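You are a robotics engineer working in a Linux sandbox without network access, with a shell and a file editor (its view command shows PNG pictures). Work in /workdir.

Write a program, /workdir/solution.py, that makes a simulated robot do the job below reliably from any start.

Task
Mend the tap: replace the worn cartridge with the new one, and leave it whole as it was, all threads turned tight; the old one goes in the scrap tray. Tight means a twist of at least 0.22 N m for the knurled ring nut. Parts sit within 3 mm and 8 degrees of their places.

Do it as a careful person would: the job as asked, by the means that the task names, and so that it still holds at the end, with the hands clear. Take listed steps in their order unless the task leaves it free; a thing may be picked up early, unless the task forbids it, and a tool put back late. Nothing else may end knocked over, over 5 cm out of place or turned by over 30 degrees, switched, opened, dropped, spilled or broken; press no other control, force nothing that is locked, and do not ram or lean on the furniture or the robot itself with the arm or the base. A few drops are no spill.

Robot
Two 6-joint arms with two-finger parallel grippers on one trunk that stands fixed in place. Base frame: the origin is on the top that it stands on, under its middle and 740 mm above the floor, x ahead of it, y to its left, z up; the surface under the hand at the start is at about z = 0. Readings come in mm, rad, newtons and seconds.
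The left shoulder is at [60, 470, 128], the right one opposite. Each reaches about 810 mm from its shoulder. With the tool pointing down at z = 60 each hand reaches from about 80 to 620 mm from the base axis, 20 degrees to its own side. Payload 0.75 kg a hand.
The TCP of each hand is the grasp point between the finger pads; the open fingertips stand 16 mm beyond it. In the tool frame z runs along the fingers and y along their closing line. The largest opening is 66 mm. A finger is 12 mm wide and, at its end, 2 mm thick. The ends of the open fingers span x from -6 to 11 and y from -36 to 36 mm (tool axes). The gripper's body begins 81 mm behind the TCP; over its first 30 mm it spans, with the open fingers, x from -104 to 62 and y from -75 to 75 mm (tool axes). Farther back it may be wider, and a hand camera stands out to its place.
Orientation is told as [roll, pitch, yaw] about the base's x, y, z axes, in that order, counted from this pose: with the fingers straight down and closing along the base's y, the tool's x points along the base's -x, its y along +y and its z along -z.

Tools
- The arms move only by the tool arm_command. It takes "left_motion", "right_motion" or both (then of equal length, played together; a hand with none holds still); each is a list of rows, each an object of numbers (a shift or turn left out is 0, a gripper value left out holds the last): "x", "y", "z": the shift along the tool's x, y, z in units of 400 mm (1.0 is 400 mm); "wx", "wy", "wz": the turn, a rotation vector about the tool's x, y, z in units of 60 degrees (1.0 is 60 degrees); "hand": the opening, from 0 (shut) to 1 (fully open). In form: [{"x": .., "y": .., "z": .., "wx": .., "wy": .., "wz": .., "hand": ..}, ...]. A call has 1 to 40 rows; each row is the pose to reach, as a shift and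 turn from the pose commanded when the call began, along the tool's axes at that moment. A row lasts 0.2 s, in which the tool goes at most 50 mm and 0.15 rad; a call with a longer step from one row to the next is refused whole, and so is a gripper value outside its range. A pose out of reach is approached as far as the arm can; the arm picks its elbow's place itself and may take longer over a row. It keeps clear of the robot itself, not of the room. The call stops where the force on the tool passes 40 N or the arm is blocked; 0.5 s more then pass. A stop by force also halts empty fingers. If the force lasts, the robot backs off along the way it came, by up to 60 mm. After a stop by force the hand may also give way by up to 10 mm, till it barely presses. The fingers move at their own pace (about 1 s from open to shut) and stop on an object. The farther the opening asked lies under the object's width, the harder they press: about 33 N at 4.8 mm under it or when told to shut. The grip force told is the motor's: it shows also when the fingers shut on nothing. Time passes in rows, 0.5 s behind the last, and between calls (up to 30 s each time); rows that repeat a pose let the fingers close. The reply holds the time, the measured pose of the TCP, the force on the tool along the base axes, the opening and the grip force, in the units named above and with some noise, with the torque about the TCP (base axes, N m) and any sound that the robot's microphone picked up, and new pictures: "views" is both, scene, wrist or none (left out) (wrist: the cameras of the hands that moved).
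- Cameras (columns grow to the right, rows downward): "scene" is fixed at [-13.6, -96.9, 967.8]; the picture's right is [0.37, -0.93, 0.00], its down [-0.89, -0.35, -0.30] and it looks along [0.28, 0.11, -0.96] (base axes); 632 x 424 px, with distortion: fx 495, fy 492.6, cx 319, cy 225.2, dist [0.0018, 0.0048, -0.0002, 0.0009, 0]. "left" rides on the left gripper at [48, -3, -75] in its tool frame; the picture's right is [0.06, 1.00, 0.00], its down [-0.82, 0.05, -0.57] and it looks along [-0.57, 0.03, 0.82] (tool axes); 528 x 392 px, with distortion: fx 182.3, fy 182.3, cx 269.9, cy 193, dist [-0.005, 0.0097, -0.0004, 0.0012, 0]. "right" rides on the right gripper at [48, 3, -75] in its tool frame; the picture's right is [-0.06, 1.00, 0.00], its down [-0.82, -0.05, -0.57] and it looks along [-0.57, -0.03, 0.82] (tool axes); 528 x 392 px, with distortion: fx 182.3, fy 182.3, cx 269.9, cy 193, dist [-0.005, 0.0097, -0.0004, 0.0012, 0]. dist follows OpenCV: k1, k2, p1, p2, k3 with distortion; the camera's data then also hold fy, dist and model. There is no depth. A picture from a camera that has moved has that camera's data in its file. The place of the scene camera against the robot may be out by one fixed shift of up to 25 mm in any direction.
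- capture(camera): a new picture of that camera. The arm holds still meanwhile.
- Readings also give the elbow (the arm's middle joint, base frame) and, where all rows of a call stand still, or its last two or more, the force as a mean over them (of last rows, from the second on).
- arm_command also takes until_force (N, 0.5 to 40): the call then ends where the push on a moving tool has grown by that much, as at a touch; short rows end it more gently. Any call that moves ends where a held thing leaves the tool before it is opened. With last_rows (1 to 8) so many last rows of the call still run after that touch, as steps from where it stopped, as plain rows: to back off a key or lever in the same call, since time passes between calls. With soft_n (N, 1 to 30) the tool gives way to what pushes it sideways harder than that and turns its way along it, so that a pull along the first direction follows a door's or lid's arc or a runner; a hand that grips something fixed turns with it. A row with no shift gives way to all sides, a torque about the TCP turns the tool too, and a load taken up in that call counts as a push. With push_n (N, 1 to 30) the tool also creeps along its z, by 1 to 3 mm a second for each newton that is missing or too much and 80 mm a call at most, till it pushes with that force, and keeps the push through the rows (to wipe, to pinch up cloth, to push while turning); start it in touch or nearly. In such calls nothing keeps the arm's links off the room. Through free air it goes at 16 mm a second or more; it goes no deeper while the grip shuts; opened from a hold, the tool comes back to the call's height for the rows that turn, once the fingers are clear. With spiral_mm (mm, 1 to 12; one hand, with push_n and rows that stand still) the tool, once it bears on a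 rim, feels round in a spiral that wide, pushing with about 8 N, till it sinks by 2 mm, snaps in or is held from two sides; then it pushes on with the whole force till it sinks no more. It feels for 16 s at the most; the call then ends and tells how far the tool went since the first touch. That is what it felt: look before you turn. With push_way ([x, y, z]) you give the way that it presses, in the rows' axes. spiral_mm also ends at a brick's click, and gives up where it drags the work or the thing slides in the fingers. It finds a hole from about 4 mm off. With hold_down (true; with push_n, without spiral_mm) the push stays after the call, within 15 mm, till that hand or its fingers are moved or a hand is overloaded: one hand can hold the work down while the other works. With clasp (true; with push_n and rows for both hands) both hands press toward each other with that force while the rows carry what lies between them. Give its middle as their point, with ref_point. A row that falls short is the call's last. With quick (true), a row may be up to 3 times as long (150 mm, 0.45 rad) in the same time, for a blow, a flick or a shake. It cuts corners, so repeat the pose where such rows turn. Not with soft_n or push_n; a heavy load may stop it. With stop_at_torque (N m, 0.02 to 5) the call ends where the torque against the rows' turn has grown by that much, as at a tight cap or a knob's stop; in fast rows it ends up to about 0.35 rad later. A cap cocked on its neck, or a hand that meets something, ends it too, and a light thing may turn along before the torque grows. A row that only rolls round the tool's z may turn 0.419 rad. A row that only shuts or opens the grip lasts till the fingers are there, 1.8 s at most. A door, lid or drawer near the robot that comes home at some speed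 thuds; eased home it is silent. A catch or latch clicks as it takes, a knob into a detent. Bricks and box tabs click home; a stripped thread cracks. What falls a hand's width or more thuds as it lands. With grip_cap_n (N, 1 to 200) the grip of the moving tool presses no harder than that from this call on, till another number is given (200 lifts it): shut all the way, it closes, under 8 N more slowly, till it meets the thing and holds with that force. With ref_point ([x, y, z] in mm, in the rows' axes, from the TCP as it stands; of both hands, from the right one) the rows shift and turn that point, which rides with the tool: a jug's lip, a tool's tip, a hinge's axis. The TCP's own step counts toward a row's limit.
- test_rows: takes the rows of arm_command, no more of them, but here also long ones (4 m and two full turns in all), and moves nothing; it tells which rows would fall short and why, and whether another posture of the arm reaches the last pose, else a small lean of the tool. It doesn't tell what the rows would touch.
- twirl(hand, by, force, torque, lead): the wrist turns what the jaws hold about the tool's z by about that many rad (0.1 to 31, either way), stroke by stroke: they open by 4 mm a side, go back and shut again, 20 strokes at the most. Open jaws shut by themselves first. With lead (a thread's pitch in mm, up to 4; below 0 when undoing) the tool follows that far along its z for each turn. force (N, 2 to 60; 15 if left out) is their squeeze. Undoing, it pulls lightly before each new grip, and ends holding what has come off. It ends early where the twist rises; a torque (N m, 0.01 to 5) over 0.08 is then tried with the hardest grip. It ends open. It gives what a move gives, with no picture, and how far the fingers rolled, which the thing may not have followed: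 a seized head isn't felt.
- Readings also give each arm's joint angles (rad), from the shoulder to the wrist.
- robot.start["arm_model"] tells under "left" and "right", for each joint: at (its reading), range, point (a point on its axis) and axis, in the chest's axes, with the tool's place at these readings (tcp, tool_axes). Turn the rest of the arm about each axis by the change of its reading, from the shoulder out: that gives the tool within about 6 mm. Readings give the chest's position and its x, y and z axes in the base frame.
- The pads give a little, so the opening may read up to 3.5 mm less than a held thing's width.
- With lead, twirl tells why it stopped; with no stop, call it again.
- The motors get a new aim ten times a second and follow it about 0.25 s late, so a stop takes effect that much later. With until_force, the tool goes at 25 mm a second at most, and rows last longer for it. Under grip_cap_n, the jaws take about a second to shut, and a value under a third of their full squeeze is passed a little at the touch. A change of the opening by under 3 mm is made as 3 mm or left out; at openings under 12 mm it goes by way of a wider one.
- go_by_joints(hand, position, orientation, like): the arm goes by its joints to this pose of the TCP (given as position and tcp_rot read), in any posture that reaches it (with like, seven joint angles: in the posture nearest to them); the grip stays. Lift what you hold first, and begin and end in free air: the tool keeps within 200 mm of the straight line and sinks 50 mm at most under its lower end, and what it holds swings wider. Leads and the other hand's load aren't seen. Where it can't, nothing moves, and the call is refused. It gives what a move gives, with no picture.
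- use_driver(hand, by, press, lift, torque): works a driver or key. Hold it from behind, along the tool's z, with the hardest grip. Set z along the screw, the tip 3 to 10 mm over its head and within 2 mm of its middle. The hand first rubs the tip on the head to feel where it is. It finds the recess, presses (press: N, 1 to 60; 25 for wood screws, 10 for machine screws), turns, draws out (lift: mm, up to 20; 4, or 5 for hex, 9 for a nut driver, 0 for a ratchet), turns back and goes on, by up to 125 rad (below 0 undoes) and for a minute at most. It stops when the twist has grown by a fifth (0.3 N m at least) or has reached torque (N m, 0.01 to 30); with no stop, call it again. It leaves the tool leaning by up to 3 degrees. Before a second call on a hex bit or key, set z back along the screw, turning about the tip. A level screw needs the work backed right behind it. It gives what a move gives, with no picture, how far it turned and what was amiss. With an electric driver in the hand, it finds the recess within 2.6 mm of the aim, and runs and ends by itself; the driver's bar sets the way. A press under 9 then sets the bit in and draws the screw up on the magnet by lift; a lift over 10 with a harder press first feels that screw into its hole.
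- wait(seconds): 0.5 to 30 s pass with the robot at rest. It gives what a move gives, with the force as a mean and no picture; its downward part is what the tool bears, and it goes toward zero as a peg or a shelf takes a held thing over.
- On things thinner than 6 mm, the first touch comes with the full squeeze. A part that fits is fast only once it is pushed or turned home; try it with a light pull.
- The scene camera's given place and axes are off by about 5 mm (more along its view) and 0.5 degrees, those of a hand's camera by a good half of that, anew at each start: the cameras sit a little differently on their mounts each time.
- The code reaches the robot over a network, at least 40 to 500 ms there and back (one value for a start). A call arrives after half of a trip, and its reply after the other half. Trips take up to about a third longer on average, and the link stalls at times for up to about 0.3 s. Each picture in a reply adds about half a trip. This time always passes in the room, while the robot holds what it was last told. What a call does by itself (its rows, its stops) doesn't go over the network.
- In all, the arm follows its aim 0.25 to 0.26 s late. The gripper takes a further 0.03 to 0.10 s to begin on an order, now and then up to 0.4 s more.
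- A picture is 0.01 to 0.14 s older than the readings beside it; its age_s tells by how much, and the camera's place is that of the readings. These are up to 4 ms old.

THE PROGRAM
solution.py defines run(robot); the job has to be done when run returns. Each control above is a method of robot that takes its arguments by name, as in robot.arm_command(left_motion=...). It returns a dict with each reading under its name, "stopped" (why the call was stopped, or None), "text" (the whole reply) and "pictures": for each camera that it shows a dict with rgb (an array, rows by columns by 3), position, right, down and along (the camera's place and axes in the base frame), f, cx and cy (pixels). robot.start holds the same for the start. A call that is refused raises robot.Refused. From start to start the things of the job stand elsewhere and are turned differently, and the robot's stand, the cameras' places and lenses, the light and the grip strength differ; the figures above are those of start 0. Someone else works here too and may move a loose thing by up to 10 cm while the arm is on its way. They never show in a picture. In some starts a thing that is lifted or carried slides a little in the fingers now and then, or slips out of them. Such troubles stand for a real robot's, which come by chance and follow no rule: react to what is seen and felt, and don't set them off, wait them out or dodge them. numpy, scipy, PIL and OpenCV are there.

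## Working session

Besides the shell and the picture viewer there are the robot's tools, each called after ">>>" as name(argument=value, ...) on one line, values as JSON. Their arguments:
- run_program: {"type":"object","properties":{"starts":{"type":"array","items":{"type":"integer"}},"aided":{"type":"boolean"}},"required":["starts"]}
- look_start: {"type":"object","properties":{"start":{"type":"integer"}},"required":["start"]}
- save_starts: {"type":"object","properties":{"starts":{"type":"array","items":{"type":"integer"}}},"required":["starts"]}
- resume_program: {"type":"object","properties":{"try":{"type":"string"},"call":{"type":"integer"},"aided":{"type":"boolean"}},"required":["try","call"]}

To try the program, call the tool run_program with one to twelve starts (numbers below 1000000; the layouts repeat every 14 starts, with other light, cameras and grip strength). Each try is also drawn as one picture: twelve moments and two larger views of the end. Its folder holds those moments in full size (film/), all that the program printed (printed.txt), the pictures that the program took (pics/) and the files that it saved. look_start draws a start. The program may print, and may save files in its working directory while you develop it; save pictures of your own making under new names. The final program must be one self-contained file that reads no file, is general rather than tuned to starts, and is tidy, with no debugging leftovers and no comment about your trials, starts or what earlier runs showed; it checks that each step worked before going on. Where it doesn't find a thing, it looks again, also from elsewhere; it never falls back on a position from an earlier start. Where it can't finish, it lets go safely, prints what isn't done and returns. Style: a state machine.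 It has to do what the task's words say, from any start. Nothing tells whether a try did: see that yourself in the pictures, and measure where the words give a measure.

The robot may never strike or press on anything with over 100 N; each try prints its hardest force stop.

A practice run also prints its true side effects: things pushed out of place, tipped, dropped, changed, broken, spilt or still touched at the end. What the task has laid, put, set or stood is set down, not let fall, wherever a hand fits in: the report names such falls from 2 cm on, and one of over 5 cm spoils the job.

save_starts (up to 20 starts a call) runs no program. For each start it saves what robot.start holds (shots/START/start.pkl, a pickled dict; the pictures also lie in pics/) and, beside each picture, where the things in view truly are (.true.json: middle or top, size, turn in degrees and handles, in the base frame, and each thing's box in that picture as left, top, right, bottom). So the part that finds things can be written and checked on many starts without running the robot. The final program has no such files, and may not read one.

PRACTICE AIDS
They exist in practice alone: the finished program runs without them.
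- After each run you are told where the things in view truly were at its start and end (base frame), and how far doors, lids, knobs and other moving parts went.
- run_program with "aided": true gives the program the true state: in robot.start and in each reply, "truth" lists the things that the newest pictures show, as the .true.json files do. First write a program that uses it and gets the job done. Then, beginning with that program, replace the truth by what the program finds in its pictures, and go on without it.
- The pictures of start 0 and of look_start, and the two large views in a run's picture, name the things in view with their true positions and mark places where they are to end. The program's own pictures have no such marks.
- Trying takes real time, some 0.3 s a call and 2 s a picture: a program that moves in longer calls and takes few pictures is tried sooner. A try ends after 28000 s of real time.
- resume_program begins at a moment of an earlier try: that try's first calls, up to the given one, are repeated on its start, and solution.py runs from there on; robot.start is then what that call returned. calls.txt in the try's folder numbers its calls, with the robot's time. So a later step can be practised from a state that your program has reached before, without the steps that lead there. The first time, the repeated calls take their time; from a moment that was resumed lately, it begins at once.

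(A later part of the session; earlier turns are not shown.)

```bash
cd /workdir && cat src/g_job.py | sed -n 1,420p
```

```text
# ---------------------------------------------------------------- the worker

class Worker:
    """The moves and looks that the steps of the job are made of.  main is the arm that works at the tap."""

    def __init__(self, robot):
        self.link = Link(robot)
        self.arms = [Arm(self.link, side) for side in ("left", "right")]
        self.bench = Bench(self.arms)
        self.arm = self.main = None
        self.sightings, self.scene_shift, self.fallen = [], np.zeros(3), set()

    def travel(self, goal, arm=None):
        arm = arm or self.arm
        way = [goal] if self.bench.tap is None else self.bench.route(arm, goal)
        if way is None:
            raise Trouble("there is no free way for the hand")
        arm.go(*way, pace=30 if arm.part else 45)

    def stand_aside(self, arm):
        side = np.sign(arm.chain.shoulder[1])
        goal = hand_down((220, 330 * side, 300), -side * np.pi / 2)
        if norm(gap_between(arm.tool, goal)[:3]) > 30:
            self.travel(goal, arm)

    def use(self, arm):
        if self.arm not in (None, arm):
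            self.stand_aside(self.arm)
        self.arm = arm

    def measure(self, arm, tools):
        """Looks at the tap from some poses, and fits the arms' errors and the tap's place to all that has been seen."""
        bench = self.bench
        self.use(arm)
        for tool in tools:
            self.travel(tool)
            view, pieces = arm.look(), tap_pieces(bench.stack)
            fit = fit_tap(view, bench.stack, bench.tap)
            fit = fit and view.fit(pieces, fit.pose, view.tool, [3, 3, 3, 1, 1, 1.5])
            if fit and fit.share() > 0.6:
                self.sightings.append((view, fit))
                bench.tap = calibrate(self.arms, bench.tap, self.sightings)

    def scene_view(self):
        picture = Picture(self.link.call("capture", camera="scene")["pictures"]["scene"])
        view = View(picture, pose(self.scene_shift) @ picture.place)
        view.screens = self.bench.things()
        return view

    def look(self):
        view = self.arm.look(self.bench.things())
        self.bench.review(view)
        return view

    def views_over(self, point, heights, backs):
        """Views of a point of the table from several sides."""
        point = point * [1, 1, 0]
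        for arm in sorted(self.arms, key=lambda each: each.chain.distance(point) - 60 * (each is self.arm)):
            tools = self.bench.viewpoints(arm, point, heights, backs) if arm.chain.reaches(point, 100) else []
            for tool in tools:
                self.use(arm)
                if self.bench.route(arm, tool) is not None:
                    self.travel(tool)
                    yield self.look()
            if tools:
                return

    def views_round(self, place):
        """Views of the table from more and more places, beginning near a point."""
        yield from self.views_over(place, [215], [0, 50])
        for arm in self.arms:
            self.stand_aside(arm)
        yield self.scene_view()
        for point in sorted(grid([330, 150], [-280, -90, 90, 280], [0.0]), key=lambda each: norm(each - place)):
            yield from self.views_over(point, [215], [0, 50])

    def sight_tap(self, view, stack):
        """Corrects the tap's pose by a view from close by."""
        fit = fit_tap(view, stack, self.bench.tap)
        if fit:
            self.bench.tap = fit.pose

    def view_top(self):
        """Looks at the tap from above; gives the fit of its topmost part, or None if that isn't there."""
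        bench, part = self.bench, self.bench.stack[-1]
        self.use(self.main)
        if part in self.fallen:
            return self.inspect_top()
        self.travel(hand_on(bench.tap, bench.top() + 36, bench.hand_yaw))
        view = self.look()
        self.sight_tap(view, bench.stack[:-1])
        fit = find_on_tap([view], part, bench.seat(part))
        if fit.score < (0.1 if part.speckled else 0.5):
            return self.inspect_top()
        if abs(fit.rise) < 2:
            self.sight_tap(view, bench.stack)
            fit = find_on_tap([view], part, bench.seat(part))
        return fit

    def inspect_top(self):
        """The same from several sides, for a part that may hang on the tap anyhow."""
        bench, part, sights = self.bench, self.bench.stack[-1], []
        top = carry(bench.tap, bench.top() * UP)
        sides = sorted(bench.viewpoints(self.arm, top, [52], [60, 30]), key=self.arm.chain.roll_of)
        for tool in sides + [hand_on(bench.tap, bench.top() + 52, bench.hand_yaw)]:
            self.travel(tool)
            view = self.look()
            self.sight_tap(view, bench.stack[:-1])
            sights.append((view, bench.tap))
        for view, tap in sights:
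            view.place, view.tool = (bench.tap @ inverse(tap) @ frame for frame in (view.place, view.tool))
            view.screens = bench.things()
        fit = find_on_tap([view for view, _ in sights[::-1]], part, bench.seat(part))
        return fit if fit.score > (0.25 if part.speckled else 0.4) else None

    def take_hold(self, part, frame, tool):
        """Brings the open hand round a part, along its fingers, and grips it."""
        arm = self.arm
        clear = backed(tool, 22 - carry(inverse(tool) @ frame, part.shell)[:, 2].min())
        arm.go(clear, pace=20)
        arm.settle(clear, side=2.5, height=5, lean=2, tries=2)
        arm.go(backed(tool, 7), pace=20)
        arm.settle(tool)
        arm.close_on(part, frame)
        self.fallen.discard(part)

    def grip_top(self, part, fit):
        """Grips the topmost part of the tap where it has just been seen."""
        bench = self.bench
        tool = hand_on(fit.pose, part.grip, bench.hand_yaw, 1.5)
        if fit.crooked:
            tool = bench.any_grip(self.arm, part, fit.pose)
            if tool is None:
                raise Trouble(f"no hand can get at the {part.name}")
            self.travel(backed(tool, 55))
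        self.take_hold(part, fit.pose, tool)

    def let_go(self):
        """Opens the fingers and draws the hand back off the part."""
        arm = self.arm
        clear = 30 - carry(arm.grasp, arm.part.shell)[:, 2].min()
        arm.open(min(OPEN, arm.width + (10 if abs(arm.tool[2, 1]) > 0.3 else 18)))
        arm.go(backed(arm.tool, clear), pace=20)
        arm.open()

    def on_tap(self):
        """The position of the foot of the part in the hand, in the tap's axes."""
        return carry(inverse(self.bench.tap), self.arm.load[:3, 3])

    def slide_to(self, height, aim=(0, 0, 0)):
        """Moves the part in the hand along the tap's axis, or at aim from it, till its foot is at a height."""
        arm, way = self.arm, np.sign(height - self.on_tap()[2])
        for _ in range(20):
            now = self.on_tap()[2]
            if (now - height) * way > -3:
                return
            goal = level_with(arm.load, self.bench.tap @ pose(aim + (now + np.clip(height - now, -10, 10)) * UP))
            arm.step(gap_between(arm.tool, goal @ inverse(arm.grasp)), pace=4)
        raise Trouble(f"the {arm.part.name} does not slide along the tap")

    def lower_on(self, aim):
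        """Lowers the part in the hand, with its foot at aim from the tap's axis, till it is stopped; gives its foot's
        height.  Short steps one way keep the joints sliding, and press only lightly on a rim."""
        arm, part, stalls = self.arm, self.arm.part, 0
        self.slide_to(part.entry + 12, aim)
        self.sight_tap(self.look(), self.bench.stack)
        for _ in range(30):
            now, tap = self.on_tap(), self.bench.tap
            if stalls > 2 or now[2] < part.seat + 1.5:
                break
            guided = now[2] < part.entry - 4
            stride = min(6, now[2] - part.seat) if guided else 2.5
            goal = tap @ pose(now + np.clip(aim - now, -3, 3) * [1, 1, 0] * (not guided) - stride * UP)
            leans = lean_of(inverse(tap) @ arm.load) > 0.9 * DEG
            goal = level_with(arm.load, goal) if leans else pose(goal[:3, 3], arm.load[:3, :3])
            arm.step(gap_between(arm.tool, goal @ inverse(arm.grasp)))
            stalls = stalls + 1 if now[2] - self.on_tap()[2] < 0.3 * stride else 0
        return self.on_tap()[2]

    def set_down(self, spot):
        """Lowers the part in the hand onto a spot till it is felt to touch, and lets go."""
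        arm, part, tool = self.arm, self.arm.part, self.bench.placing(self.arm, spot, room=6.0)
        if tool is None:
            raise Trouble(f"there is no room for the {part.name}")
        self.travel(pose(14 * UP) @ tool)
        arm.settle(pose(9 * UP) @ tool, side=4, height=4, lean=1.5, tries=2)
        for _ in range(5):
            before = arm.tool[2, 3] - tool[2, 3]
            touched = arm.shift(-(max(before, 0) + 9) * UP, pace=3, until_force=5)
            height = arm.tool[2, 3] - tool[2, 3]
            if touched and (height < 2.5 or before - height < 0.7 and height < 15):
                break
        else:
            self.bench.shun(spot)
            raise Trouble(f"the {part.name} did not come down on the table")
        frame = pose(-height * UP) @ arm.load
        if frame[2, 2] > 0.9:
            frame = level_with(frame, upright(np.r_[frame[:2, 3], spot[2]]))
        self.bench.loose[part] = frame
        self.let_go()

    def grip_nut(self, frame, roll):
        """Grips the ring nut on the tap, anew if it is in the hand, with the wrist rolled so far."""
        arm, nut = self.arm, self.bench.nut
        yaw = arm.chain.bearing(frame) + roll
        if not arm.part:
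            self.travel(hand_on(self.bench.tap, self.bench.top() + 30, yaw))
            return self.take_hold(nut, frame, hand_on(frame, nut.grip, yaw))
        arm.open()
        arm.roll(arm.chain.roll_of(arm.tool) - roll)
        arm.settle(hand_on(frame, nut.grip, yaw))
        arm.close_on(nut, frame)

    def lifts(self):
        """Tries with a light pull whether the nut in the hand is off its thread; leaves it lifted if it is."""
        arm, low = self.arm, self.arm.tool[2, 3]
        for _ in range(3):
            arm.shift(6 * self.bench.tap[:3, 2], pace=3)
            if arm.tool[2, 3] - low > 5:
                return True
            if arm.value("contact_force")[2] < -12:
                break
        arm.shift((low - arm.tool[2, 3] - 2) * UP, pace=3)
        return False

    def turn_tight(self, last):
        """Turns the nut in the hand on till the wrist's roll is last; tells whether it got tight before that."""
        arm = self.arm
        for _ in range(8):
            left = arm.chain.roll_of(arm.tool) - last
            if left < 0.15:
                break
            if arm.roll(left, pace=0.07, stop_at_torque=0.15):
                twists = []
                while len(twists) < (20 if max(twists, default=0) > TWIST / 2 else 12):
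                    arm.send([(0, 0, 0, 0, 0, 0.015)] * 4)
                    twists.append(arm.value("wrist_torque")[2])
                    if twists[-1] > TWIST or max(twists) > max(LEAST_TWIST, twists[-1] + 0.06):
                        break
                if max(twists) > LEAST_TWIST:
                    print(f"    the ring nut took a twist of {max(twists):.2f} N m")
                    return True
        return False


# ---------------------------------------------------------------- the job

class Job(Worker):
    """The state machine.  Each state is a method that returns the next one."""

    def __init__(self, robot):
        super().__init__(robot)
        self.part, self.done, self.last_place = None, set(), np.array([250.0, 0, 100])
        self.pushes, self.duds = Counter(), []

    def run(self):
        state, setbacks = self.survey, Counter()
        for _ in range(300):
            print(f"{self.link.readings['t']:6.0f} s  {state.__name__} {self.part.name if self.part else ''}")
            try:
                state = state()
            except Exception as trouble:
                print(f"Setback: {trouble}")
                setbacks[state.__name__, self.part] += 1
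                state = self.doubt if isinstance(trouble, Miss) else self.recover
            if state is None or max(setbacks.values(), default=0) > 4:
                break
        self.withdraw()

    def survey(self):
        """Finds the tap, and measures the errors of the arms on it."""
        bench = self.bench
        for arm in self.arms:
            self.stand_aside(arm)
        scene, wrists = self.scene_view(), [arm.look() for arm in self.arms]
        afar = [(view, fit) for view in wrists for fit in [fit_tap_afresh(view, bench.stack)] if fit]
        for lead in [fit.pose for _, fit in afar] + [box for _, box in find_boxes(scene, 120, 100, 8, SLATE, 4)]:
            foot = lead[:3, 3] * [1, 1, 0]
            arm = min(self.arms, key=lambda each: each.chain.distance(foot))
            if not arm.chain.reaches(foot, 230) or norm(foot) < 100:
                continue
            self.use(arm)
            across = min((heading(lead[:3, 0]) + side * np.pi / 2 for side in (-1, 1)),
                         key=lambda yaw: abs(arm.chain.roll_of(hand_down(foot, yaw))))
            arm.go(hand_down(foot + min(260, arm.chain.ceiling(foot)) * UP, across))
            view = arm.look()
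            fit = fit_tap_afresh(view, bench.stack)
            if fit:
                break
        else:
            raise Trouble("the tap is not found")
        self.sightings = [(view, fit)]
        bench.tap = calibrate(self.arms, fit.pose, self.sightings)
        self.sightings += [(far, seen) for far, seen in afar if apart(seen.pose, fit.pose) < 80]
        bench.hand_yaw, bearing = bench.view_yaw(arm), arm.chain.bearing(bench.tap)
        rolls = np.clip([-1.8, 0, 1.8], *bench.stroke(arm))
        yaws = bearing + rolls[np.argsort(-np.abs(wrap(bench.hand_yaw - bearing) - rolls))[:2]]
        self.measure(arm, [hand_on(bench.tap, 215, yaw) for yaw in (*yaws, bench.hand_yaw)])
        other = next(each for each in self.arms if each is not arm)
        bearing = other.chain.bearing(bench.tap)
        while not other.chain.reaches(foot, 225):
            foot = foot - 20 * along(bearing)
        self.measure(other, [hand_down(foot + 215 * UP, bearing + roll) for roll in (-0.7, 0.7)])
        for view in wrists:
            view.tool = view.reading @ view.arm.error(view.joints, view.arm.offsets)
            view.place = view.tool @ view.arm.camera(view.arm.camera_tilt)
        frames = shifted(bench.tap, grid(steps(42, 2), steps(42, 2), [0.0]))
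        self.scene_shift = bench.tap[:3, 3] - scene.best_of(tap_pieces(bench.stack), bench.tap, frames, 1.5)[:3, 3]
        scene.place = pose(self.scene_shift) @ scene.place
        self.main, bench.views = arm, wrists + [scene]
        return self.take_stock

    def take_stock(self):
        """Notes where the other things are, and how the lever stands."""
        bench = self.bench
        for view in bench.views:
            view.screens = bench.things()
        bench.note_leaflet(find_leaflet(bench.views[-1]))
        fit = best(filter(None, (bench.find([view], bench.new, self.last_place, 400, 0.3) for view in bench.views)))
        if fit:
            bench.loose[bench.new] = upright(fit.pose[:3, 3] * [1, 1, 0])
        bench.tray = find_tray(*bench.views)
        fit = self.view_top()
        if fit:
            bench.lever_turn = wrap(heading(fit.pose[:3, 0]) - heading(bench.tap[:3, 0]))
        return self.choose

    def choose(self):
        """Picks the part to deal with next, and what to do with it."""
        bench = self.bench
        for self.part in bench.parts:
            if self.part not in bench.stack and self.part not in bench.loose:
                return self.search
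        if bench.tray is None:
            return self.search_tray
        for self.part, frame in bench.loose.items():
            if self.part is not bench.worn and (self.part in self.fallen or frame[2, 2] < 0.9):
                return self.fetch
        self.part = next((part for part in bench.parts if part not in self.done), None)
        if self.part is None:
            return None
        if bench.stack and bench.stack[-1] not in (self.done | {self.part}) - {bench.worn}:
            self.part = bench.stack[-1]
            return self.unscrew if self.part is bench.nut else self.take_off
        if self.part in bench.stack:
            return self.tighten if self.part is bench.nut else self.check_seat
        if self.part is bench.worn and bench.in_tray(bench.loose[self.part][:3, 3]):
            return self.check_tray
        return self.fetch

    def deliver(self):
        """Decides where the part in the hand goes."""
        bench, arm = self.bench, self.arm
        if self.part is bench.worn:
            return self.scrap if bench.tray is not None and arm.chain.reaches(bench.tray[:3, 3], 120) else self.park
        due = self.part is next(part for part in bench.parts if part not in self.done)
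        return self.put_on if due and arm is self.main and bench.can_mount(arm) else self.park

    def strike_off(self):
        """Forgets the place where the present part was thought to be."""
        bench = self.bench
        if self.part in bench.stack:
            bench.stack.remove(self.part)
        self.last_place = carry(bench.loose.pop(self.part, bench.seat(self.part)), self.part.middle)

    def missing(self):
        self.strike_off()
        raise Trouble(f"the {self.part.name} is not where it was")

    def doubt(self):
        """After a grip that has failed, has the part looked at more closely; what fails again was not the part."""
        if self.part in self.fallen or self.part in self.bench.loose:
            self.strike_off()
            self.duds += [self.last_place] * (self.part in self.fallen and self.arm.gap < 4)
        self.fallen.add(self.part)
        return self.recover

    def take_off(self):
        """Grips the topmost part of the tap."""
        fit = self.view_top()
        if fit is None:
            return self.missing
        self.grip_top(self.part, fit)
        return self.lift_off

    def unscrew(self):
        """Turns the ring nut off stroke by stroke, with a light pull after each."""
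        bench, fit = self.bench, self.view_top()
        if fit is None:
            return self.missing
        if fit.rise > 3 or fit.crooked:
            self.grip_top(bench.nut, fit)
            if self.lifts():
                return self.lift_off
        low, high = bench.stroke(self.arm)
        for turned in np.arange(0, 40, high - low):
            rise = min(fit.rise + PITCH * turned / (2 * np.pi), max(fit.rise, 6))
            self.grip_nut(level_with(fit.pose, bench.seat(bench.nut, rise)), low)
            self.arm.roll(low - high)
            if self.lifts():
                return self.lift_off
        raise Trouble("the ring nut does not come off")

    def lift_off(self):
        """Draws the part in the hand up off the tap."""
        bench, arm = self.bench, self.arm
        bench.stack.remove(self.part)
        if arm.load[2, 2] > np.cos(7 * DEG):
            self.slide_to(bench.top() + 12)
        else:
            arm.go(pose((bench.top() + 12 - carry(arm.load, self.part.shell)[:, 2].min()) * UP) @ arm.tool, pace=5)
            self.look()
        return self.deliver

    def arm_onward(self):
        """The arm that brings the present part to its end."""
        if self.part is self.bench.worn and self.bench.tray is not None:
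            return min(self.arms, key=lambda arm: arm.chain.distance(self.bench.tray[:3, 3]))
```

```bash
cd /workdir && cp solution_045.py.txt solution.py && cat src/g_job.py | sed -n 420,680p
```

```text
            return min(self.arms, key=lambda arm: arm.chain.distance(self.bench.tray[:3, 3]))
        return self.main

    def parking_spots(self):
        """Bare spots for the part in the hand, each with a tool pose over it.  Those come first from which the arm
        that is to take the part on can pick it up."""
        bench, arm = self.bench, self.arm
        for onward in (self.arm_onward(), arm):
            for spot in bench.free_spots([arm, onward], arm.load[:3, 3]):
                tool = bench.placing(arm, spot)
                if tool is not None:
                    standing = upright(spot, heading((tool @ arm.grasp)[:3, 0]))
                    if bench.grip(onward, self.part, standing) is not None:
                        yield spot, pose(30 * UP) @ tool

    def park(self):
        """Stands the part in the hand on a bare spot."""
        for spot, over in islice(self.parking_spots(), 40):
            if self.bench.route(self.arm, over) is not None:
                self.travel(over)
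                self.look()
                self.set_down(spot)
                if self.bench.loose[self.part][2, 2] < 0.9:
                    self.strike_off()
                return self.choose
        raise Trouble(f"there is no room for the {self.part.name}")

    def fetch(self):
        """Picks a part up from the table, once a close look has shown it where it was expected."""
        bench, part = self.bench, self.part
        arms = sorted(self.arms, key=lambda arm: arm is not self.arm_onward())
        for _ in range(5):
            frame = bench.loose[part]
            arm = next((arm for arm in arms if bench.any_grip(arm, part, frame) is not None), None)
            if arm is None:
                raise Trouble(f"no hand can get at the {part.name}")
            self.use(arm)
            planned = bench.any_grip(arm, part, frame)
            self.travel(backed(planned, 62))
            view = self.look()
            fit = find_again(view, part, bench.loose[part])
            if fit.score < (0.45 if frame[2, 2] > 0.9 else 0.25):
                fit = bench.find([view], part, frame[:3, 3], 130)
            if fit is None:
                return self.missing
            frame = level_with(fit.pose, upright(fit.pose[:3, 3])) if fit.pose[2, 2] > 0.99 else fit.pose
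            bench.loose[part] = frame
            tool = bench.any_grip(arm, part, frame)
            if tool is not None and apart(tool, planned) < 14:
                self.take_hold(part, frame, tool)
                del bench.loose[part]
                arm.go(backed(arm.tool, 20 / np.cos(lean_of(tool))), pace=12)
                self.look()
                return self.deliver
        raise Trouble(f"the {part.name} is not seen clearly")

    def scrap(self):
        """Stands the worn cartridge in the middle of the tray."""
        bench, arm = self.bench, self.arm
        for _ in range(4):
            spot = np.r_[bench.tray[:2, 3], 4]
            tool = bench.placing(arm, spot)
            if tool is None:
                return self.park
            self.travel(pose(42 * UP) @ tool)
            bench.tray = find_tray(self.look())
            if bench.tray is None:
                return self.park
            if norm(bench.tray[:2, 3] - spot[:2]) < 25:
                self.set_down(np.r_[bench.tray[:2, 3], 4])
                return self.choose
        raise Trouble("the tray is not seen clearly")

    def check_tray(self):
        """Makes sure by sight that the worn cartridge is in the tray."""
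        bench, place = self.bench, self.bench.loose[self.part][:3, 3]
        for view in chain([self.look()], islice(self.views_round(place), 3)):
            fit, tray = bench.find([view], self.part, place, 130, 0.4, True), find_tray(view)
            if fit and tray is not None:
                bench.loose[self.part], bench.tray = fit.pose, tray
                if bench.in_tray(carry(fit.pose, self.part.middle)):
                    self.done.add(self.part)
                return self.choose
        return self.missing

    def put_on(self):
        """Puts the part in the hand on the tap: the nut is started on its thread, the others are pushed home."""
        bench, arm, part, yaw = self.bench, self.arm, self.part, self.bench.hand_yaw
        self.travel(bench.mounting(arm, bench.top() + 20, yaw))
        self.sight_tap(self.look(), bench.stack)
        if not bench.can_mount(arm):
            return self.park
        if part is bench.nut:
            low, high = bench.stroke(arm)
            yaw = arm.chain.bearing(bench.tap) + high
            self.travel(bench.mounting(arm, bench.top() + 20, yaw))
        arm.settle(bench.mounting(arm, bench.top() + 15, yaw), side=2, height=4, lean=0.8, tries=3)
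        self.link.snapped = False
        if part is bench.nut:
            self.lower_on(np.zeros(3))
            arm.roll(high - low, push_n=5)
        elif any(self.lower_on(aim) < part.entry - 3.5 for aim in np.r_[np.zeros((1, 3)), spots(2.2, 0, 6)]):
            arm.press(FIRM_PUSH, -bench.tap[:3, 2], self.on_tap()[2] - part.seat + 4)
        else:
            self.slide_to(bench.top() + 12)
            raise Trouble(f"the {part.name} does not go on")
        bench.stack.append(part)
        self.let_go()
        return self.choose

    def check_seat(self):
        """Makes sure by sight, and by its snap if it has one, that the topmost part is home."""
        bench, part, fit = self.bench, self.part, self.view_top()
        if fit is None:
            return self.missing
        askew = abs(gap_between(bench.seat(part), fit.pose)[5]) * part.has_handle
        print(f"    it sits {fit.rise:.1f} mm over its seat{' and has snapped in' * self.link.snapped}")
        if fit.rise > 14 or fit.crooked or askew > 4.5 * DEG:
            return self.take_off
        sure = self.link.snapped or self.pushes[part] > 1
        if fit.rise < (2.7 if sure else 1.2) and (sure or part is bench.new):
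            self.done.add(part)
            self.link.snapped = False
            return self.choose
        return self.push_home if self.pushes[part] < 2 else self.take_off

    def push_home(self):
        """Presses on the topmost part with the fingertips."""
        bench, arm, part = self.bench, self.arm, self.part
        self.pushes[part] += 1
        self.link.snapped = False
        fit = self.view_top()
        if fit is None:
            return self.missing
        tool = hand_on(bench.seat(part, max(fit.rise, 0)), part.ledge + 16, bench.hand_yaw, 2.5)
        arm.go(backed(tool, 12), pace=20)
        arm.settle(backed(tool, 8), side=1.2, height=3)
        arm.open(38 if part is bench.shroud else 0)
        arm.press(FIRM_PUSH + 1.5 * self.pushes[part], -bench.tap[:3, 2], 15 + fit.rise)
        arm.go(backed(arm.tool, 6), pace=10)
        arm.open()
        return self.check_seat

    def tighten(self):
        """Turns the ring nut on stroke by stroke till it is tight, and makes sure by sight that it is down."""
        bench, fit = self.bench, self.view_top()
        if fit is None:
            return self.missing
        if fit.rise > 12.5 or fit.crooked:
            return self.unscrew
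        low, high = bench.stroke(self.arm)
        for turned in np.arange(0, 2 * np.pi * (max(fit.rise, 0) / PITCH + 1.5), high - low):
            rise = max(fit.rise - PITCH * turned / (2 * np.pi), 0)
            self.grip_nut(level_with(fit.pose, bench.seat(bench.nut, rise)), high)
            if fit.rise > 5 and not turned:
                self.arm.roll(high - low, push_n=5)
            elif self.turn_tight(low):
                break
        else:
            raise Trouble("the ring nut does not get tight")
        self.let_go()
        fit = self.view_top()
        if fit and fit.rise > 1.8:
            print(f"Setback: the ring nut has jammed {fit.rise:.1f} mm over its seat")
            return self.unscrew
        self.done.add(bench.nut)
        return self.choose

    def recover(self):
        """Gets the hand free after a setback, and finds out what has become of the part."""
        bench, arm, part = self.bench, self.arm, self.arm and self.arm.part
        if self.main is None:
            return self.survey
        if part is None:
            arm.open()
            arm.go(backed(arm.tool, 30), pace=15)
            return self.choose
        self.last_place = carry(arm.load, part.middle)
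        bench.loose.pop(part, None)
        if arm.gap < 4:
            self.fallen.add(part)
            bench.stack += [part] * (part not in bench.stack and norm(self.on_tap()[:2]) < 130)
            arm.part = None
            arm.go(backed(arm.tool, 30), pace=15)
            arm.open()
            return self.choose
        if norm(self.on_tap()[:2]) < 25 and self.on_tap()[2] < bench.top() + 3:
            bench.stack += [part] * (part not in bench.stack)
            self.fallen.add(part)
            self.let_go()
            return self.choose
        sunk = arm.gap < arm.width - 7
        arm.width, arm.grasp = arm.gap, pose(24 * sunk * UP) @ arm.grasp
        arm.go(pose(20 * UP) @ arm.tool, pace=12)
        self.look()
        return self.park if sunk else self.deliver

    def leads(self, tried):
        """Places where the lost part may lie, each with the score that is enough to believe it: where it last was on
        the table, where the table has changed since the start, and what looks like it in more and more views."""
        bench, part = self.bench, self.part
        if self.last_place[2] < 50 and all(norm(place - self.last_place) > 30 for place in tried):
            yield self.last_place, 0.35
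        for arm in self.arms:
            self.stand_aside(arm)
        cells = bench.cells_for(part, self.last_place, 600, self.duds)
        places = changed_places(bench.views[2], self.scene_view(), cells, self.last_place)
        for number, place in enumerate(places, 1):
            yield place, 0.3 if number == len(places) else 0.45
        for view in self.views_round(self.last_place):
            lead = bench.find([view], part, self.last_place, 450, 0.3, True, tried)
            if lead:
                yield carry(lead.pose, part.middle), 0.45

    def search(self):
        """Looks for a part whose place is not known, and makes sure of each lead from close by."""
        bench, part, tried, fits = self.bench, self.part, list(self.duds), []
        self.fallen.add(part)
        for place, enough in self.leads(tried):
            bench.loose[part] = upright(place * [1, 1, 0])
            close = list(self.views_over(place, [100, 135, 170], [20, 60, -20, 100]))
            del bench.loose[part]
            tried.append(place)
            fits += filter(None, [close and bench.find(close, part, place, 80 if part.has_handle else 50, 0.25, True)])
            if fits and best(fits).score > enough:
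                break
        if not fits:
            bench.stack.append(part)
            self.duds.clear()
            raise Trouble(f"the {part.name} is not found on the table")
        bench.loose[part] = best(fits).pose
        return self.choose

    def search_tray(self):
        for view in self.views_round(self.arm.tool[:3, 3]):
            self.bench.tray = find_tray(view)
            if self.bench.tray is not None:
                return self.choose
        raise Trouble("the tray is not found")

    def withdraw(self):
        """Puts down what is still in the hand, takes the hand out of the way and says how the job stands."""
        arm = self.arm
        if arm and arm.part and arm.part not in self.bench.stack:
            with suppress(Exception):
                self.part = arm.part
                self.park()
        if arm and arm.part and arm.part not in self.bench.stack:
            with suppress(Exception):
                arm.shift(-carry(arm.load, arm.part.shell)[:, 2].min() * UP, pace=5, until_force=10)
        if arm:
            with suppress(Exception):
                arm.open()
                arm.go(backed(arm.tool, 30), pace=15)
                self.stand_aside(arm)
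        undone = [part.name for part in self.bench.parts if part not in self.done]
        print(f"Not done: these are not in their places: {', '.join(undone)}." if undone else "The tap is mended.")


def run(robot):
    Job(robot).run()
```

```bash
cd /workdir && cat src/f_bench.py
```

```text
# ---------------------------------------------------------------- the bench

def hand_points(gap=OPEN):
    """Points on the hand's outside, in the tool frame: the rail, the housings across it, the wrist and the fingers."""
    points = [(x, y, -81) for x in (-27, 27) for y in range(-75, 76, 25)] + [(0, y, -81) for y in (-75, 0, 75)]
    points += [(x, y, -81) for x in (-104, -78, -52) for y in (-27, 0, 27)] + [(-104, y, -130) for y in (-27, 27)]
    points += [(x, y, -65) for x in (38, 62) for y in (-9, 9)] + [(x, y, -200) for x in (-50, 50) for y in (-50, 50)]
    for up in (0, 12, 25, 40, 60, 80):
        points += [(x, side * y, 16 - up) for side in (-1, 1) for x in (-6 - 0.15 * up, 11 + 0.25 * up)
                   for y in (gap / 2, gap / 2 + 3 + 0.4 * up)]
    return np.array(points, float)


def hand_way(gap=OPEN):
    """Points of the room that the hand needs to come and go along its fingers."""
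    points = hand_points(gap)
    points[points[:, 2] <= -65] *= [1.08, 1.08, 1]
    return np.concatenate([points - back * UP for back in (0, 30, 60, 90)])


def over_table(tool, gap=OPEN):
    """By how much the hand keeps off the table; the farther from the TCP, the less surely its place is known."""
    points = hand_points(gap)
    return float((carry(tool, points)[:, 2] + 1.5 - 0.08 * np.linalg.norm(points - 16 * UP, axis=1)).min())


def posts_of(shape, frame):
    """Upright posts (x, y, radius, top) that cover a shape."""
    x, y, radius, bottom, top = shape.solids.T
    middles, half = carry(frame, np.c_[x, y, (bottom + top) / 2]), (top - bottom) / 2
    sine, cosine = np.sin(lean_of(frame)), np.cos(lean_of(frame))
    return np.c_[middles[:, :2], np.hypot(radius, half * sine), middles[:, 2] + half * cosine + radius * sine]


def beside(points, posts):
    """How far each point lies to the side of each post."""
    return np.linalg.norm(points[..., None, :2] - posts[:, :2], axis=-1) - posts[:, 2]


def clearance(points, posts):
    """The least distance between some points and some posts; over all but the leading axes of the points."""
    return np.maximum(beside(points, posts), points[..., None, 2] - posts[:, 3]).min((-1, -2))


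def hand_on(frame, height, yaw, ahead=0.0):
    """The tool pose with the fingers down the axis of a thing at frame, and the TCP that high over its foot."""
    return frame @ hand_down(height * UP, yaw - heading(frame[:3, 0])) @ pose((-ahead, 0, 0))


def backed(tool, distance):
    return tool @ pose(-distance * UP)


def knees(heights):
    """A few indices such that straight lines between them keep over the heights, and close to them."""
    kept = [0]
    while kept[-1] < len(heights) - 1:
        first = kept[-1]
        for last in range(len(heights) - 1, first, -1):
            over = np.linspace(heights[first], heights[last], last - first + 1) - heights[first:last + 1]
            if over.min() > -2 and over.max() < 25:
                break
        kept.append(last)
    return kept


TRAY = Shape(None, [(x, y, 12, 0, 30) for x in np.linspace(-57, 57, 7) for y in np.linspace(-47, 47, 6)
                    if abs(x) > 50 or abs(y) > 40])
FOOT = Shape(None, [(x, y, 25, 0, 8) for x in (-60, -38, 0, 38, 60) for y in (-28, 0, 28) if abs(x) < 50 or y == 0])


class Bench:
    """What is known of the things on the table, and where that leaves room for a hand."""

    def __init__(self, arms):
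        self.parts = self.worn, self.new, self.nut, self.shroud, self.lever = tap_parts()
        self.stack = [self.worn, self.nut, self.shroud, self.lever]
        self.tap, self.tray, self.loose, self.views = None, None, {}, []
        self.lever_turn, self.hand_yaw = 0.0, 0.0
        self.fixtures = [(0, 0, 55, 50), (-10, 0, 30, 900)]
        self.shoulders = [arm.chain.shoulder for arm in arms]
        for x, y, _ in self.shoulders:
            self.fixtures += [(x, y, 120, 35), (x, y, 62, 190)]
        self.open = np.any([arm.chain.reaches(TABLE_CELLS, 100) for arm in arms], 0)
        self.open &= beside(TABLE_CELLS, np.array(self.fixtures)).min(-1) > 10

    def note_leaflet(self, edge):
        for x, y, _ in edge:
            self.fixtures += [(x + depth, y, 12, 20 + 2 * depth) for depth in range(10, 140, 20)]
            self.open &= (TABLE_CELLS[..., 0] < x) | (np.abs(TABLE_CELLS[..., 1] - y) > 12)

    def shun(self, spot):
        """Has a spot left out when a free one is sought."""
        self.fixtures.append((spot[0], spot[1], 10, -10))

    def cells_for(self, part, near, reach, not_at=()):
        """The cells of the open table within reach of a point, but for those where another thing stands."""
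        cells = self.open & cells_near(near, reach) & ~cells_near(self.tap[:3, 3], 36)
        others = [carry(frame, other.middle) for other, frame in self.loose.items() if other is not part]
        for place in chain(not_at, others):
            cells &= ~cells_near(place, 30)
        return cells

    def find(self, views, part, near, reach, least=0.5, tumbled=False, not_at=()):
        """The fit of a part on those cells; None if none has the least score."""
        fit = find_part(views, part, self.cells_for(part, near, reach, not_at), tumbled)
        return fit if fit and fit.score > least else None

    def seat(self, part, rise=0.0):
        return self.tap @ upright((part.seat + rise) * UP, self.lever_turn * part.has_handle)

    def top(self):
        return max([NECK_TOP] + [part.seat + part.height for part in self.stack])

    def in_tray(self, point):
        return self.tray is not None and bool(np.all(np.abs(carry(inverse(self.tray), point)) < (58, 48, 40)))

    def things(self):
        """The (shape, pose) of the tap's pieces and the loose parts."""
        pieces = [] if self.tap is None else [(shape, self.tap @ at) for shape, at in tap_pieces(self.stack)]
        return pieces + list(self.loose.items())

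    def posts(self, but=None):
        things = self.things() + [(FOOT, self.tap), (TRAY, self.tray)]
        return np.vstack([self.fixtures] + [posts_of(shape, frame) for shape, frame in things
                                            if shape is not but and frame is not None])

    def rooms(self, tools, points, but=None):
        """How much room points that ride with the tool have at each of some poses."""
        posts = self.posts(but)
        return np.array([clearance(carry(tool, points), posts) for tool in tools])

    def review(self, view):
        """Keeps a new view, and finds again the parts that it shows to have been moved."""
        self.views = self.views[:3] + self.views[3:][-2:] + [view]
        for part, frame in list(self.loose.items()):
            if frame[2, 2] > 0.9 and view.without(part).share(carry(frame, part.face), TABLE) > 0.7:
                fit = self.find([view], part, frame[:3, 3], 130)
                if fit:
                    self.loose[part] = fit.pose
                    view.screens = [(shape, fit.pose if shape is part else at) for shape, at in view.screens]

    def bare(self, points):
        """Which points were bare table when they were last seen."""
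        out = np.zeros(points.shape[:-1], bool)
        for view in self.views:
            out = np.where(view.shows(points), view.colour(points, TABLE) > 0.4, out)
        return out

    def route(self, arm, goal):
        """Poses that take the hand over the things in between to a goal; None if there is no way.  What it holds
        is kept low."""
        start, posts, points = arm.tool, self.posts(), hand_points(arm.gap)
        margin = 12 if arm.part else 16
        if arm.part:
            points = np.r_[points, carry(arm.grasp, arm.part.shell)]
        for end in (start, goal):
            room = np.maximum(beside(carry(end, points), posts), carry(end, points)[:, 2:] - posts[:, 3]).min(0)
            posts[:, 2] -= np.where(posts[:, 3] > 160, np.maximum(margin + 1 - room, 0), 0)
        floor = 0 if arm.part else min(start[2, 3], goal[2, 3])

        def leg(first, last):
            frames = np.array(arm.chain.path(first, last, 8))
            frames[:, 2, 3] = 0
            needs = []
            for frame in frames:
                placed = carry(frame, points)
                tops = np.where(beside(placed, posts) < margin, posts[:, 3], 4).max(1)
                needs.append(max(floor, (tops + margin - placed[:, 2]).max()))
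            frames[:, 2, 3] = ndimage.maximum_filter1d(needs, 3)
            highest = np.maximum(np.minimum(arm.chain.ceiling(frames[:, :3, 3]), 340), max(start[2, 3], goal[2, 3]))
            if np.any(frames[:, 2, 3] > highest):
                return None
            return list(frames[knees(frames[:, 2, 3])])

        def detours():
            yield []
            for distance, share, way in grid([70, 140], [0.5, 0, 1], np.arange(8) * np.pi / 4):
                via = start[:3, 3] + share * (goal[:3, 3] - start[:3, 3]) + distance * along(way)
                if arm.chain.reaches(via, 200) and via[0] > min(100, start[0, 3], goal[0, 3]):
                    bearing = heading(via - arm.chain.shoulder)
                    yield [hand_down(via, bearing + arm.chain.roll_of(end)) for end in (start, goal)]

        def straightened(end):
            leans = lean_of(end) > 15 * DEG and apart(start, goal) > 60
            return [hand_down(backed(end, 90)[:3, 3], yaw_of_hand(end))] if leans else []

        for detour in detours():
            way = [start] + straightened(start) + detour + straightened(goal) + [goal]
            stops = []
            for first, last in zip(way, way[1:]):
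                more = leg(first, last)
                if more is None:
                    break
                stops += more
            else:
                stops = [start] + stops + [goal]
                if not arm.part:
                    stops[1][2, 3], stops[-2][2, 3] = max(stops[1][2, 3], start[2, 3]), max(stops[-2][2, 3], goal[2, 3])
                return [stop for before, stop in zip(stops, stops[1:]) if apart(before, stop) > 1]
        return None

    def best_pose(self, arm, tools, merits, points, but=None, least=3.0):
        """Of some tool poses, the one that the arm can take with the most merit and room; None if there is none."""
        rooms = self.rooms(tools, points, but)
        for k in np.argsort(-np.asarray(merits) - np.minimum(rooms, 22)):
            roll = ROLL_RANGE - 0.1 - 0.7 * lean_of(tools[k])
            if rooms[k] > least and abs(arm.chain.roll_of(tools[k])) < roll and arm.chain.allows(tools[k]):
                return tools[k]
        return None

    def viewpoints(self, arm, point, heights, backs):
        """Up to three tool poses, well apart in yaw, from which the camera sees a point.  They are at one of some
        heights over it and drawn back by one of some distances; the first that is named is liked best."""
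        bearing, chosen = heading(point - arm.chain.shoulder), []
        height, back, roll = grid(heights, backs, steps(2.6, 0.2)).T
        tools = np.array([hand_down(point + up * UP, bearing + yaw) @ pose((x, 0, 0))
                          for up, x, yaw in zip(height, back, roll)])
        merits = -0.2 * np.abs(height - heights[0]) - 0.2 * np.abs(back - backs[0]) - np.abs(roll)
        reached = arm.chain.reaches(tools[:, :3, 3], tools[:, 2, 3] + 10)
        for shape, frame in self.things() if point[2] < 50 else ():
            if shape not in self.loose:
                points = carry(inverse(frame), point + spots(20, 15, 6))
                eyes = (inverse(frame) @ tools @ arm.stated_mount)[:, :3, 3]
                merits -= [60 * hidden(points, eye, shape.solids).mean() for eye in eyes]
        for _ in range(3):
            nearest = np.min([1.8 * reached] + [np.abs(wrap(bearing + roll - yaw_of_hand(tool))) for tool in chosen], 0)
            fresh = nearest > 0.5
            tool = self.best_pose(arm, tools[fresh], (merits + 25 * nearest)[fresh], hand_points(), least=15)
            chosen += [] if tool is None else [tool]
        return chosen

    def view_yaw(self, arm):
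        """The hand's yaw for work at the tap: from behind the spout the camera sees the most of it."""
        askew = steps(np.pi, 5 * DEG)
        tools = [hand_on(self.tap, self.top() + 40, heading(self.tap[:3, 0]) + each) for each in askew]
        tool = self.best_pose(arm, tools, -40 * np.abs(askew), hand_points(), least=10)
        if tool is None:
            raise Trouble("the hand can't get at the tap")
        return yaw_of_hand(tool)

    def stroke(self, arm):
        """The ends of the longest range of the wrist's roll in which the hand turns freely over the tap."""
        rolls = steps(2.7, 0.1)
        tools = [hand_on(self.tap, self.nut.seat + self.nut.grip, arm.chain.bearing(self.tap) + roll) for roll in rolls]
        posts = np.array(self.fixtures)
        ranges, _ = ndimage.label([clearance(carry(tool, hand_points()), posts) > 10 for tool in tools])
        free = rolls[ranges == np.r_[0, np.bincount(ranges)[1:]].argmax()]
        return free.min(), free.max()

    def mounting(self, arm, height, yaw):
        """The tool pose at which the part in the hand is on the tap's axis, with its foot at a height."""
        onto = self.seat(arm.part, height - arm.part.seat)
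        if not arm.part.has_handle:
            onto = level_with(upright((0, 0, 0), yaw - yaw_of_hand(arm.tool)) @ arm.load, onto)
        return onto @ inverse(arm.grasp)

    def can_mount(self, arm):
        """Whether the part sits well enough in the hand to be put on the tap."""
        part, tool = arm.part, self.mounting(arm, self.top() + 20, self.hand_yaw)
        off, _, height = carry(inverse(arm.grasp), np.zeros(3)) @ turn(heading(arm.grasp[0, :3]) * UP)
        most_off, most_lean = (3, 3.5 * DEG) if part is self.nut else (8, 14 * DEG)
        return (abs(off) < most_off and abs(height - part.grip) < 9 and -arm.grasp[2, 2] > np.cos(most_lean)
                and abs(arm.chain.roll_of(tool)) < ROLL_RANGE and arm.chain.allows(tool)
                and clearance(carry(tool, hand_points()), np.array(self.fixtures)) > 5)

    def grip(self, arm, part, frame):
        """The tool pose for taking a standing part with the fingers along its axis; None if there is none.  The
        lever and the shroud are best taken so that they go back on the tap turned as they were."""
        own, seated = heading(frame[:3, 0]), heading(self.seat(part)[:3, 0])
        if part.has_handle:
            turns = grid([0, 180], steps(40, 10)).sum(1) * DEG
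            roll = wrap(turns + seated - arm.chain.bearing(self.tap))
            yaws, merits = own + turns, -15 * np.abs(wrap(turns)) - 60 * (np.abs(roll) > ROLL_RANGE - 0.1)
        else:
            turns = steps(180, 10) * DEG
            yaws = own + turns + self.hand_yaw - seated
            merits = 18 * (part is self.shroud) * (turns == 0) - 2 * np.abs(wrap(yaws - yaw_of_hand(arm.tool)))
        ahead = 0 if part is self.nut else 1.5
        return self.best_grip(arm, part, [hand_on(frame, part.grip, yaw, ahead) for yaw in yaws], merits)

    def any_grip(self, arm, part, frame):
        """The tool pose for taking a part however it lies; None if there is none.  One that is on its side or its
        head is taken with a leaning hand, so that leaning the other way will turn it up.  Where there is no room
        for that, the lever is taken by its handle."""
        tool = self.grip(arm, part, frame) if frame[2, 2] > 0.6 else None
        if tool is not None:
            return tool
        handle, axis, tools, merits = frame[:3, 0] * part.has_handle, frame[:3, 2], [], []

        def offer(point, closing, way, merit):
            closing = closing / norm(closing)
            for side in (closing, -closing):
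                depth = 7 + 5 * abs(side @ axis)
                tools.append(pose(carry(frame, point), np.c_[np.cross(side, way), side, way]) @ pose((-2.5, 0, -depth)))
                merits.append(merit - 2 * abs(wrap(yaw_of_hand(tools[-1]) - yaw_of_hand(arm.tool))))

        for lean in filter(lambda each: norm(each) < 50, grid(steps(48, 6), steps(48, 6), [0])):
            way = turn(lean * DEG) @ -UP
            crooked = np.arccos(np.clip(-way @ axis, -1, 1)) / DEG
            merit = -0.3 * norm(lean) - max(crooked, 50) * (part is not self.worn)
            merit -= 60 * (crooked > 100 and way @ handle > 0.05)
            across, lengthwise = np.cross(way, axis), axis - way * (way @ axis)
            if norm(across) > 0.05 and abs(across @ handle) < 0.65 * norm(across):
                offer(part.middle, across, way, merit)
            if abs(crooked - 90) < 5 and part.squat and abs(lengthwise @ handle) < 0.65:
                offer(part.middle, lengthwise, way, merit - 25)
            if part.has_handle and norm(lean) < 30:
                offer((66, 0, 19), np.cross(way, handle), way, -300 - norm(lean))
        return self.best_grip(arm, part, tools, np.array(merits))

    def best_grip(self, arm, part, tools, merits):
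        """The best of some grips, each raised a little if it is too near the table."""
        lifts = np.array([max(-over_table(tool), 0) for tool in tools])
        fair = [k for k, tool in enumerate(tools) if lifts[k] < 7 and arm.chain.reaches(tool[:3, 3], 110)]
        raised = [pose(lifts[k] * UP) @ tools[k] for k in fair]
        return self.best_pose(arm, raised, (merits - lifts)[fair], hand_way(), part, -3.0)

    def placing(self, arm, spot, room=18.0):
        """The tool pose at which the part in the hand touches a spot; None if there is no room.  The hand leans so
        as to stand the part up or, if that is too far, to lay it on its side."""
        part, way = arm.part, np.cross(arm.grasp[:3, 2], -UP)
        crooked = np.arccos(np.clip(-arm.grasp[2, 2], -1, 1)) / DEG
        if crooked < (55 if part is self.worn else 100):
            tilt = 0
        else:
            tilt = 180 if crooked > 155 else 60 if part.has_handle else 90
        for lean in np.linspace(np.clip(crooked - tilt, -56, 56) * DEG, 0, 20):
            rotation = FINGERS_DOWN @ turn(way / (norm(way) + 1e-9) * lean)
            tool = part.resting(rotation @ arm.grasp[:3, :3]) @ inverse(arm.grasp)
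            if abs(lean) < 8 * DEG or over_table(tool, arm.gap + 8) > 0:
                break
        yaws = yaw_of_hand(arm.tool) + steps(np.pi, 15 * DEG)
        tools = [upright(spot, yaw) @ tool for yaw in yaws]
        merits = -4 * np.abs(wrap(yaws - yaw_of_hand(arm.tool)))
        if part.has_handle:
            merits -= [15 * abs(wrap(heading((each @ arm.grasp)[:3, 0]) - heading(self.tap[:3, 0]))) for each in tools]
        points = np.r_[hand_way(arm.gap + 16), carry(arm.grasp, part.shell)]
        return self.best_pose(arm, tools, merits, points, least=0.0 if self.in_tray(spot) else room)

    def free_spots(self, arms, near):
        """Bare places with room round them that each of these arms reaches, the best first.  What both of the
        robot's arms reach is kept free for handing things over."""
        cells = grid(np.arange(40, 520, 15.0), np.arange(-500, 501, 15.0), [0.0])
        cells = cells[np.all([arm.chain.reaches(cells, 150) & (arm.chain.distance(cells) > 220) for arm in arms], 0)]
        posts = self.posts()
        shared = np.max([np.linalg.norm((cells - each)[:, :2], axis=1) for each in self.shoulders], 0)
        rooms, headrooms = (beside(cells, some).min(1) for some in (posts, posts[posts[:, 3] > 110]))
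        costs = np.linalg.norm((cells - near)[:, :2], axis=1) - 2.5 * np.minimum(rooms, 80) - np.minimum(headrooms, 130)
        costs += np.clip(640 - shared, 0, 60) * 1.5 * (len(set(arms)) == 1)
        cells = cells[[k for k in np.argsort(costs) if rooms[k] > 36 and not self.in_tray(cells[k])][:500]]
        return cells[self.bare(cells[:, None] + np.concatenate([spots(r, 0, 10) for r in (12, 30, 45)])).mean(1) > 0.95]
```

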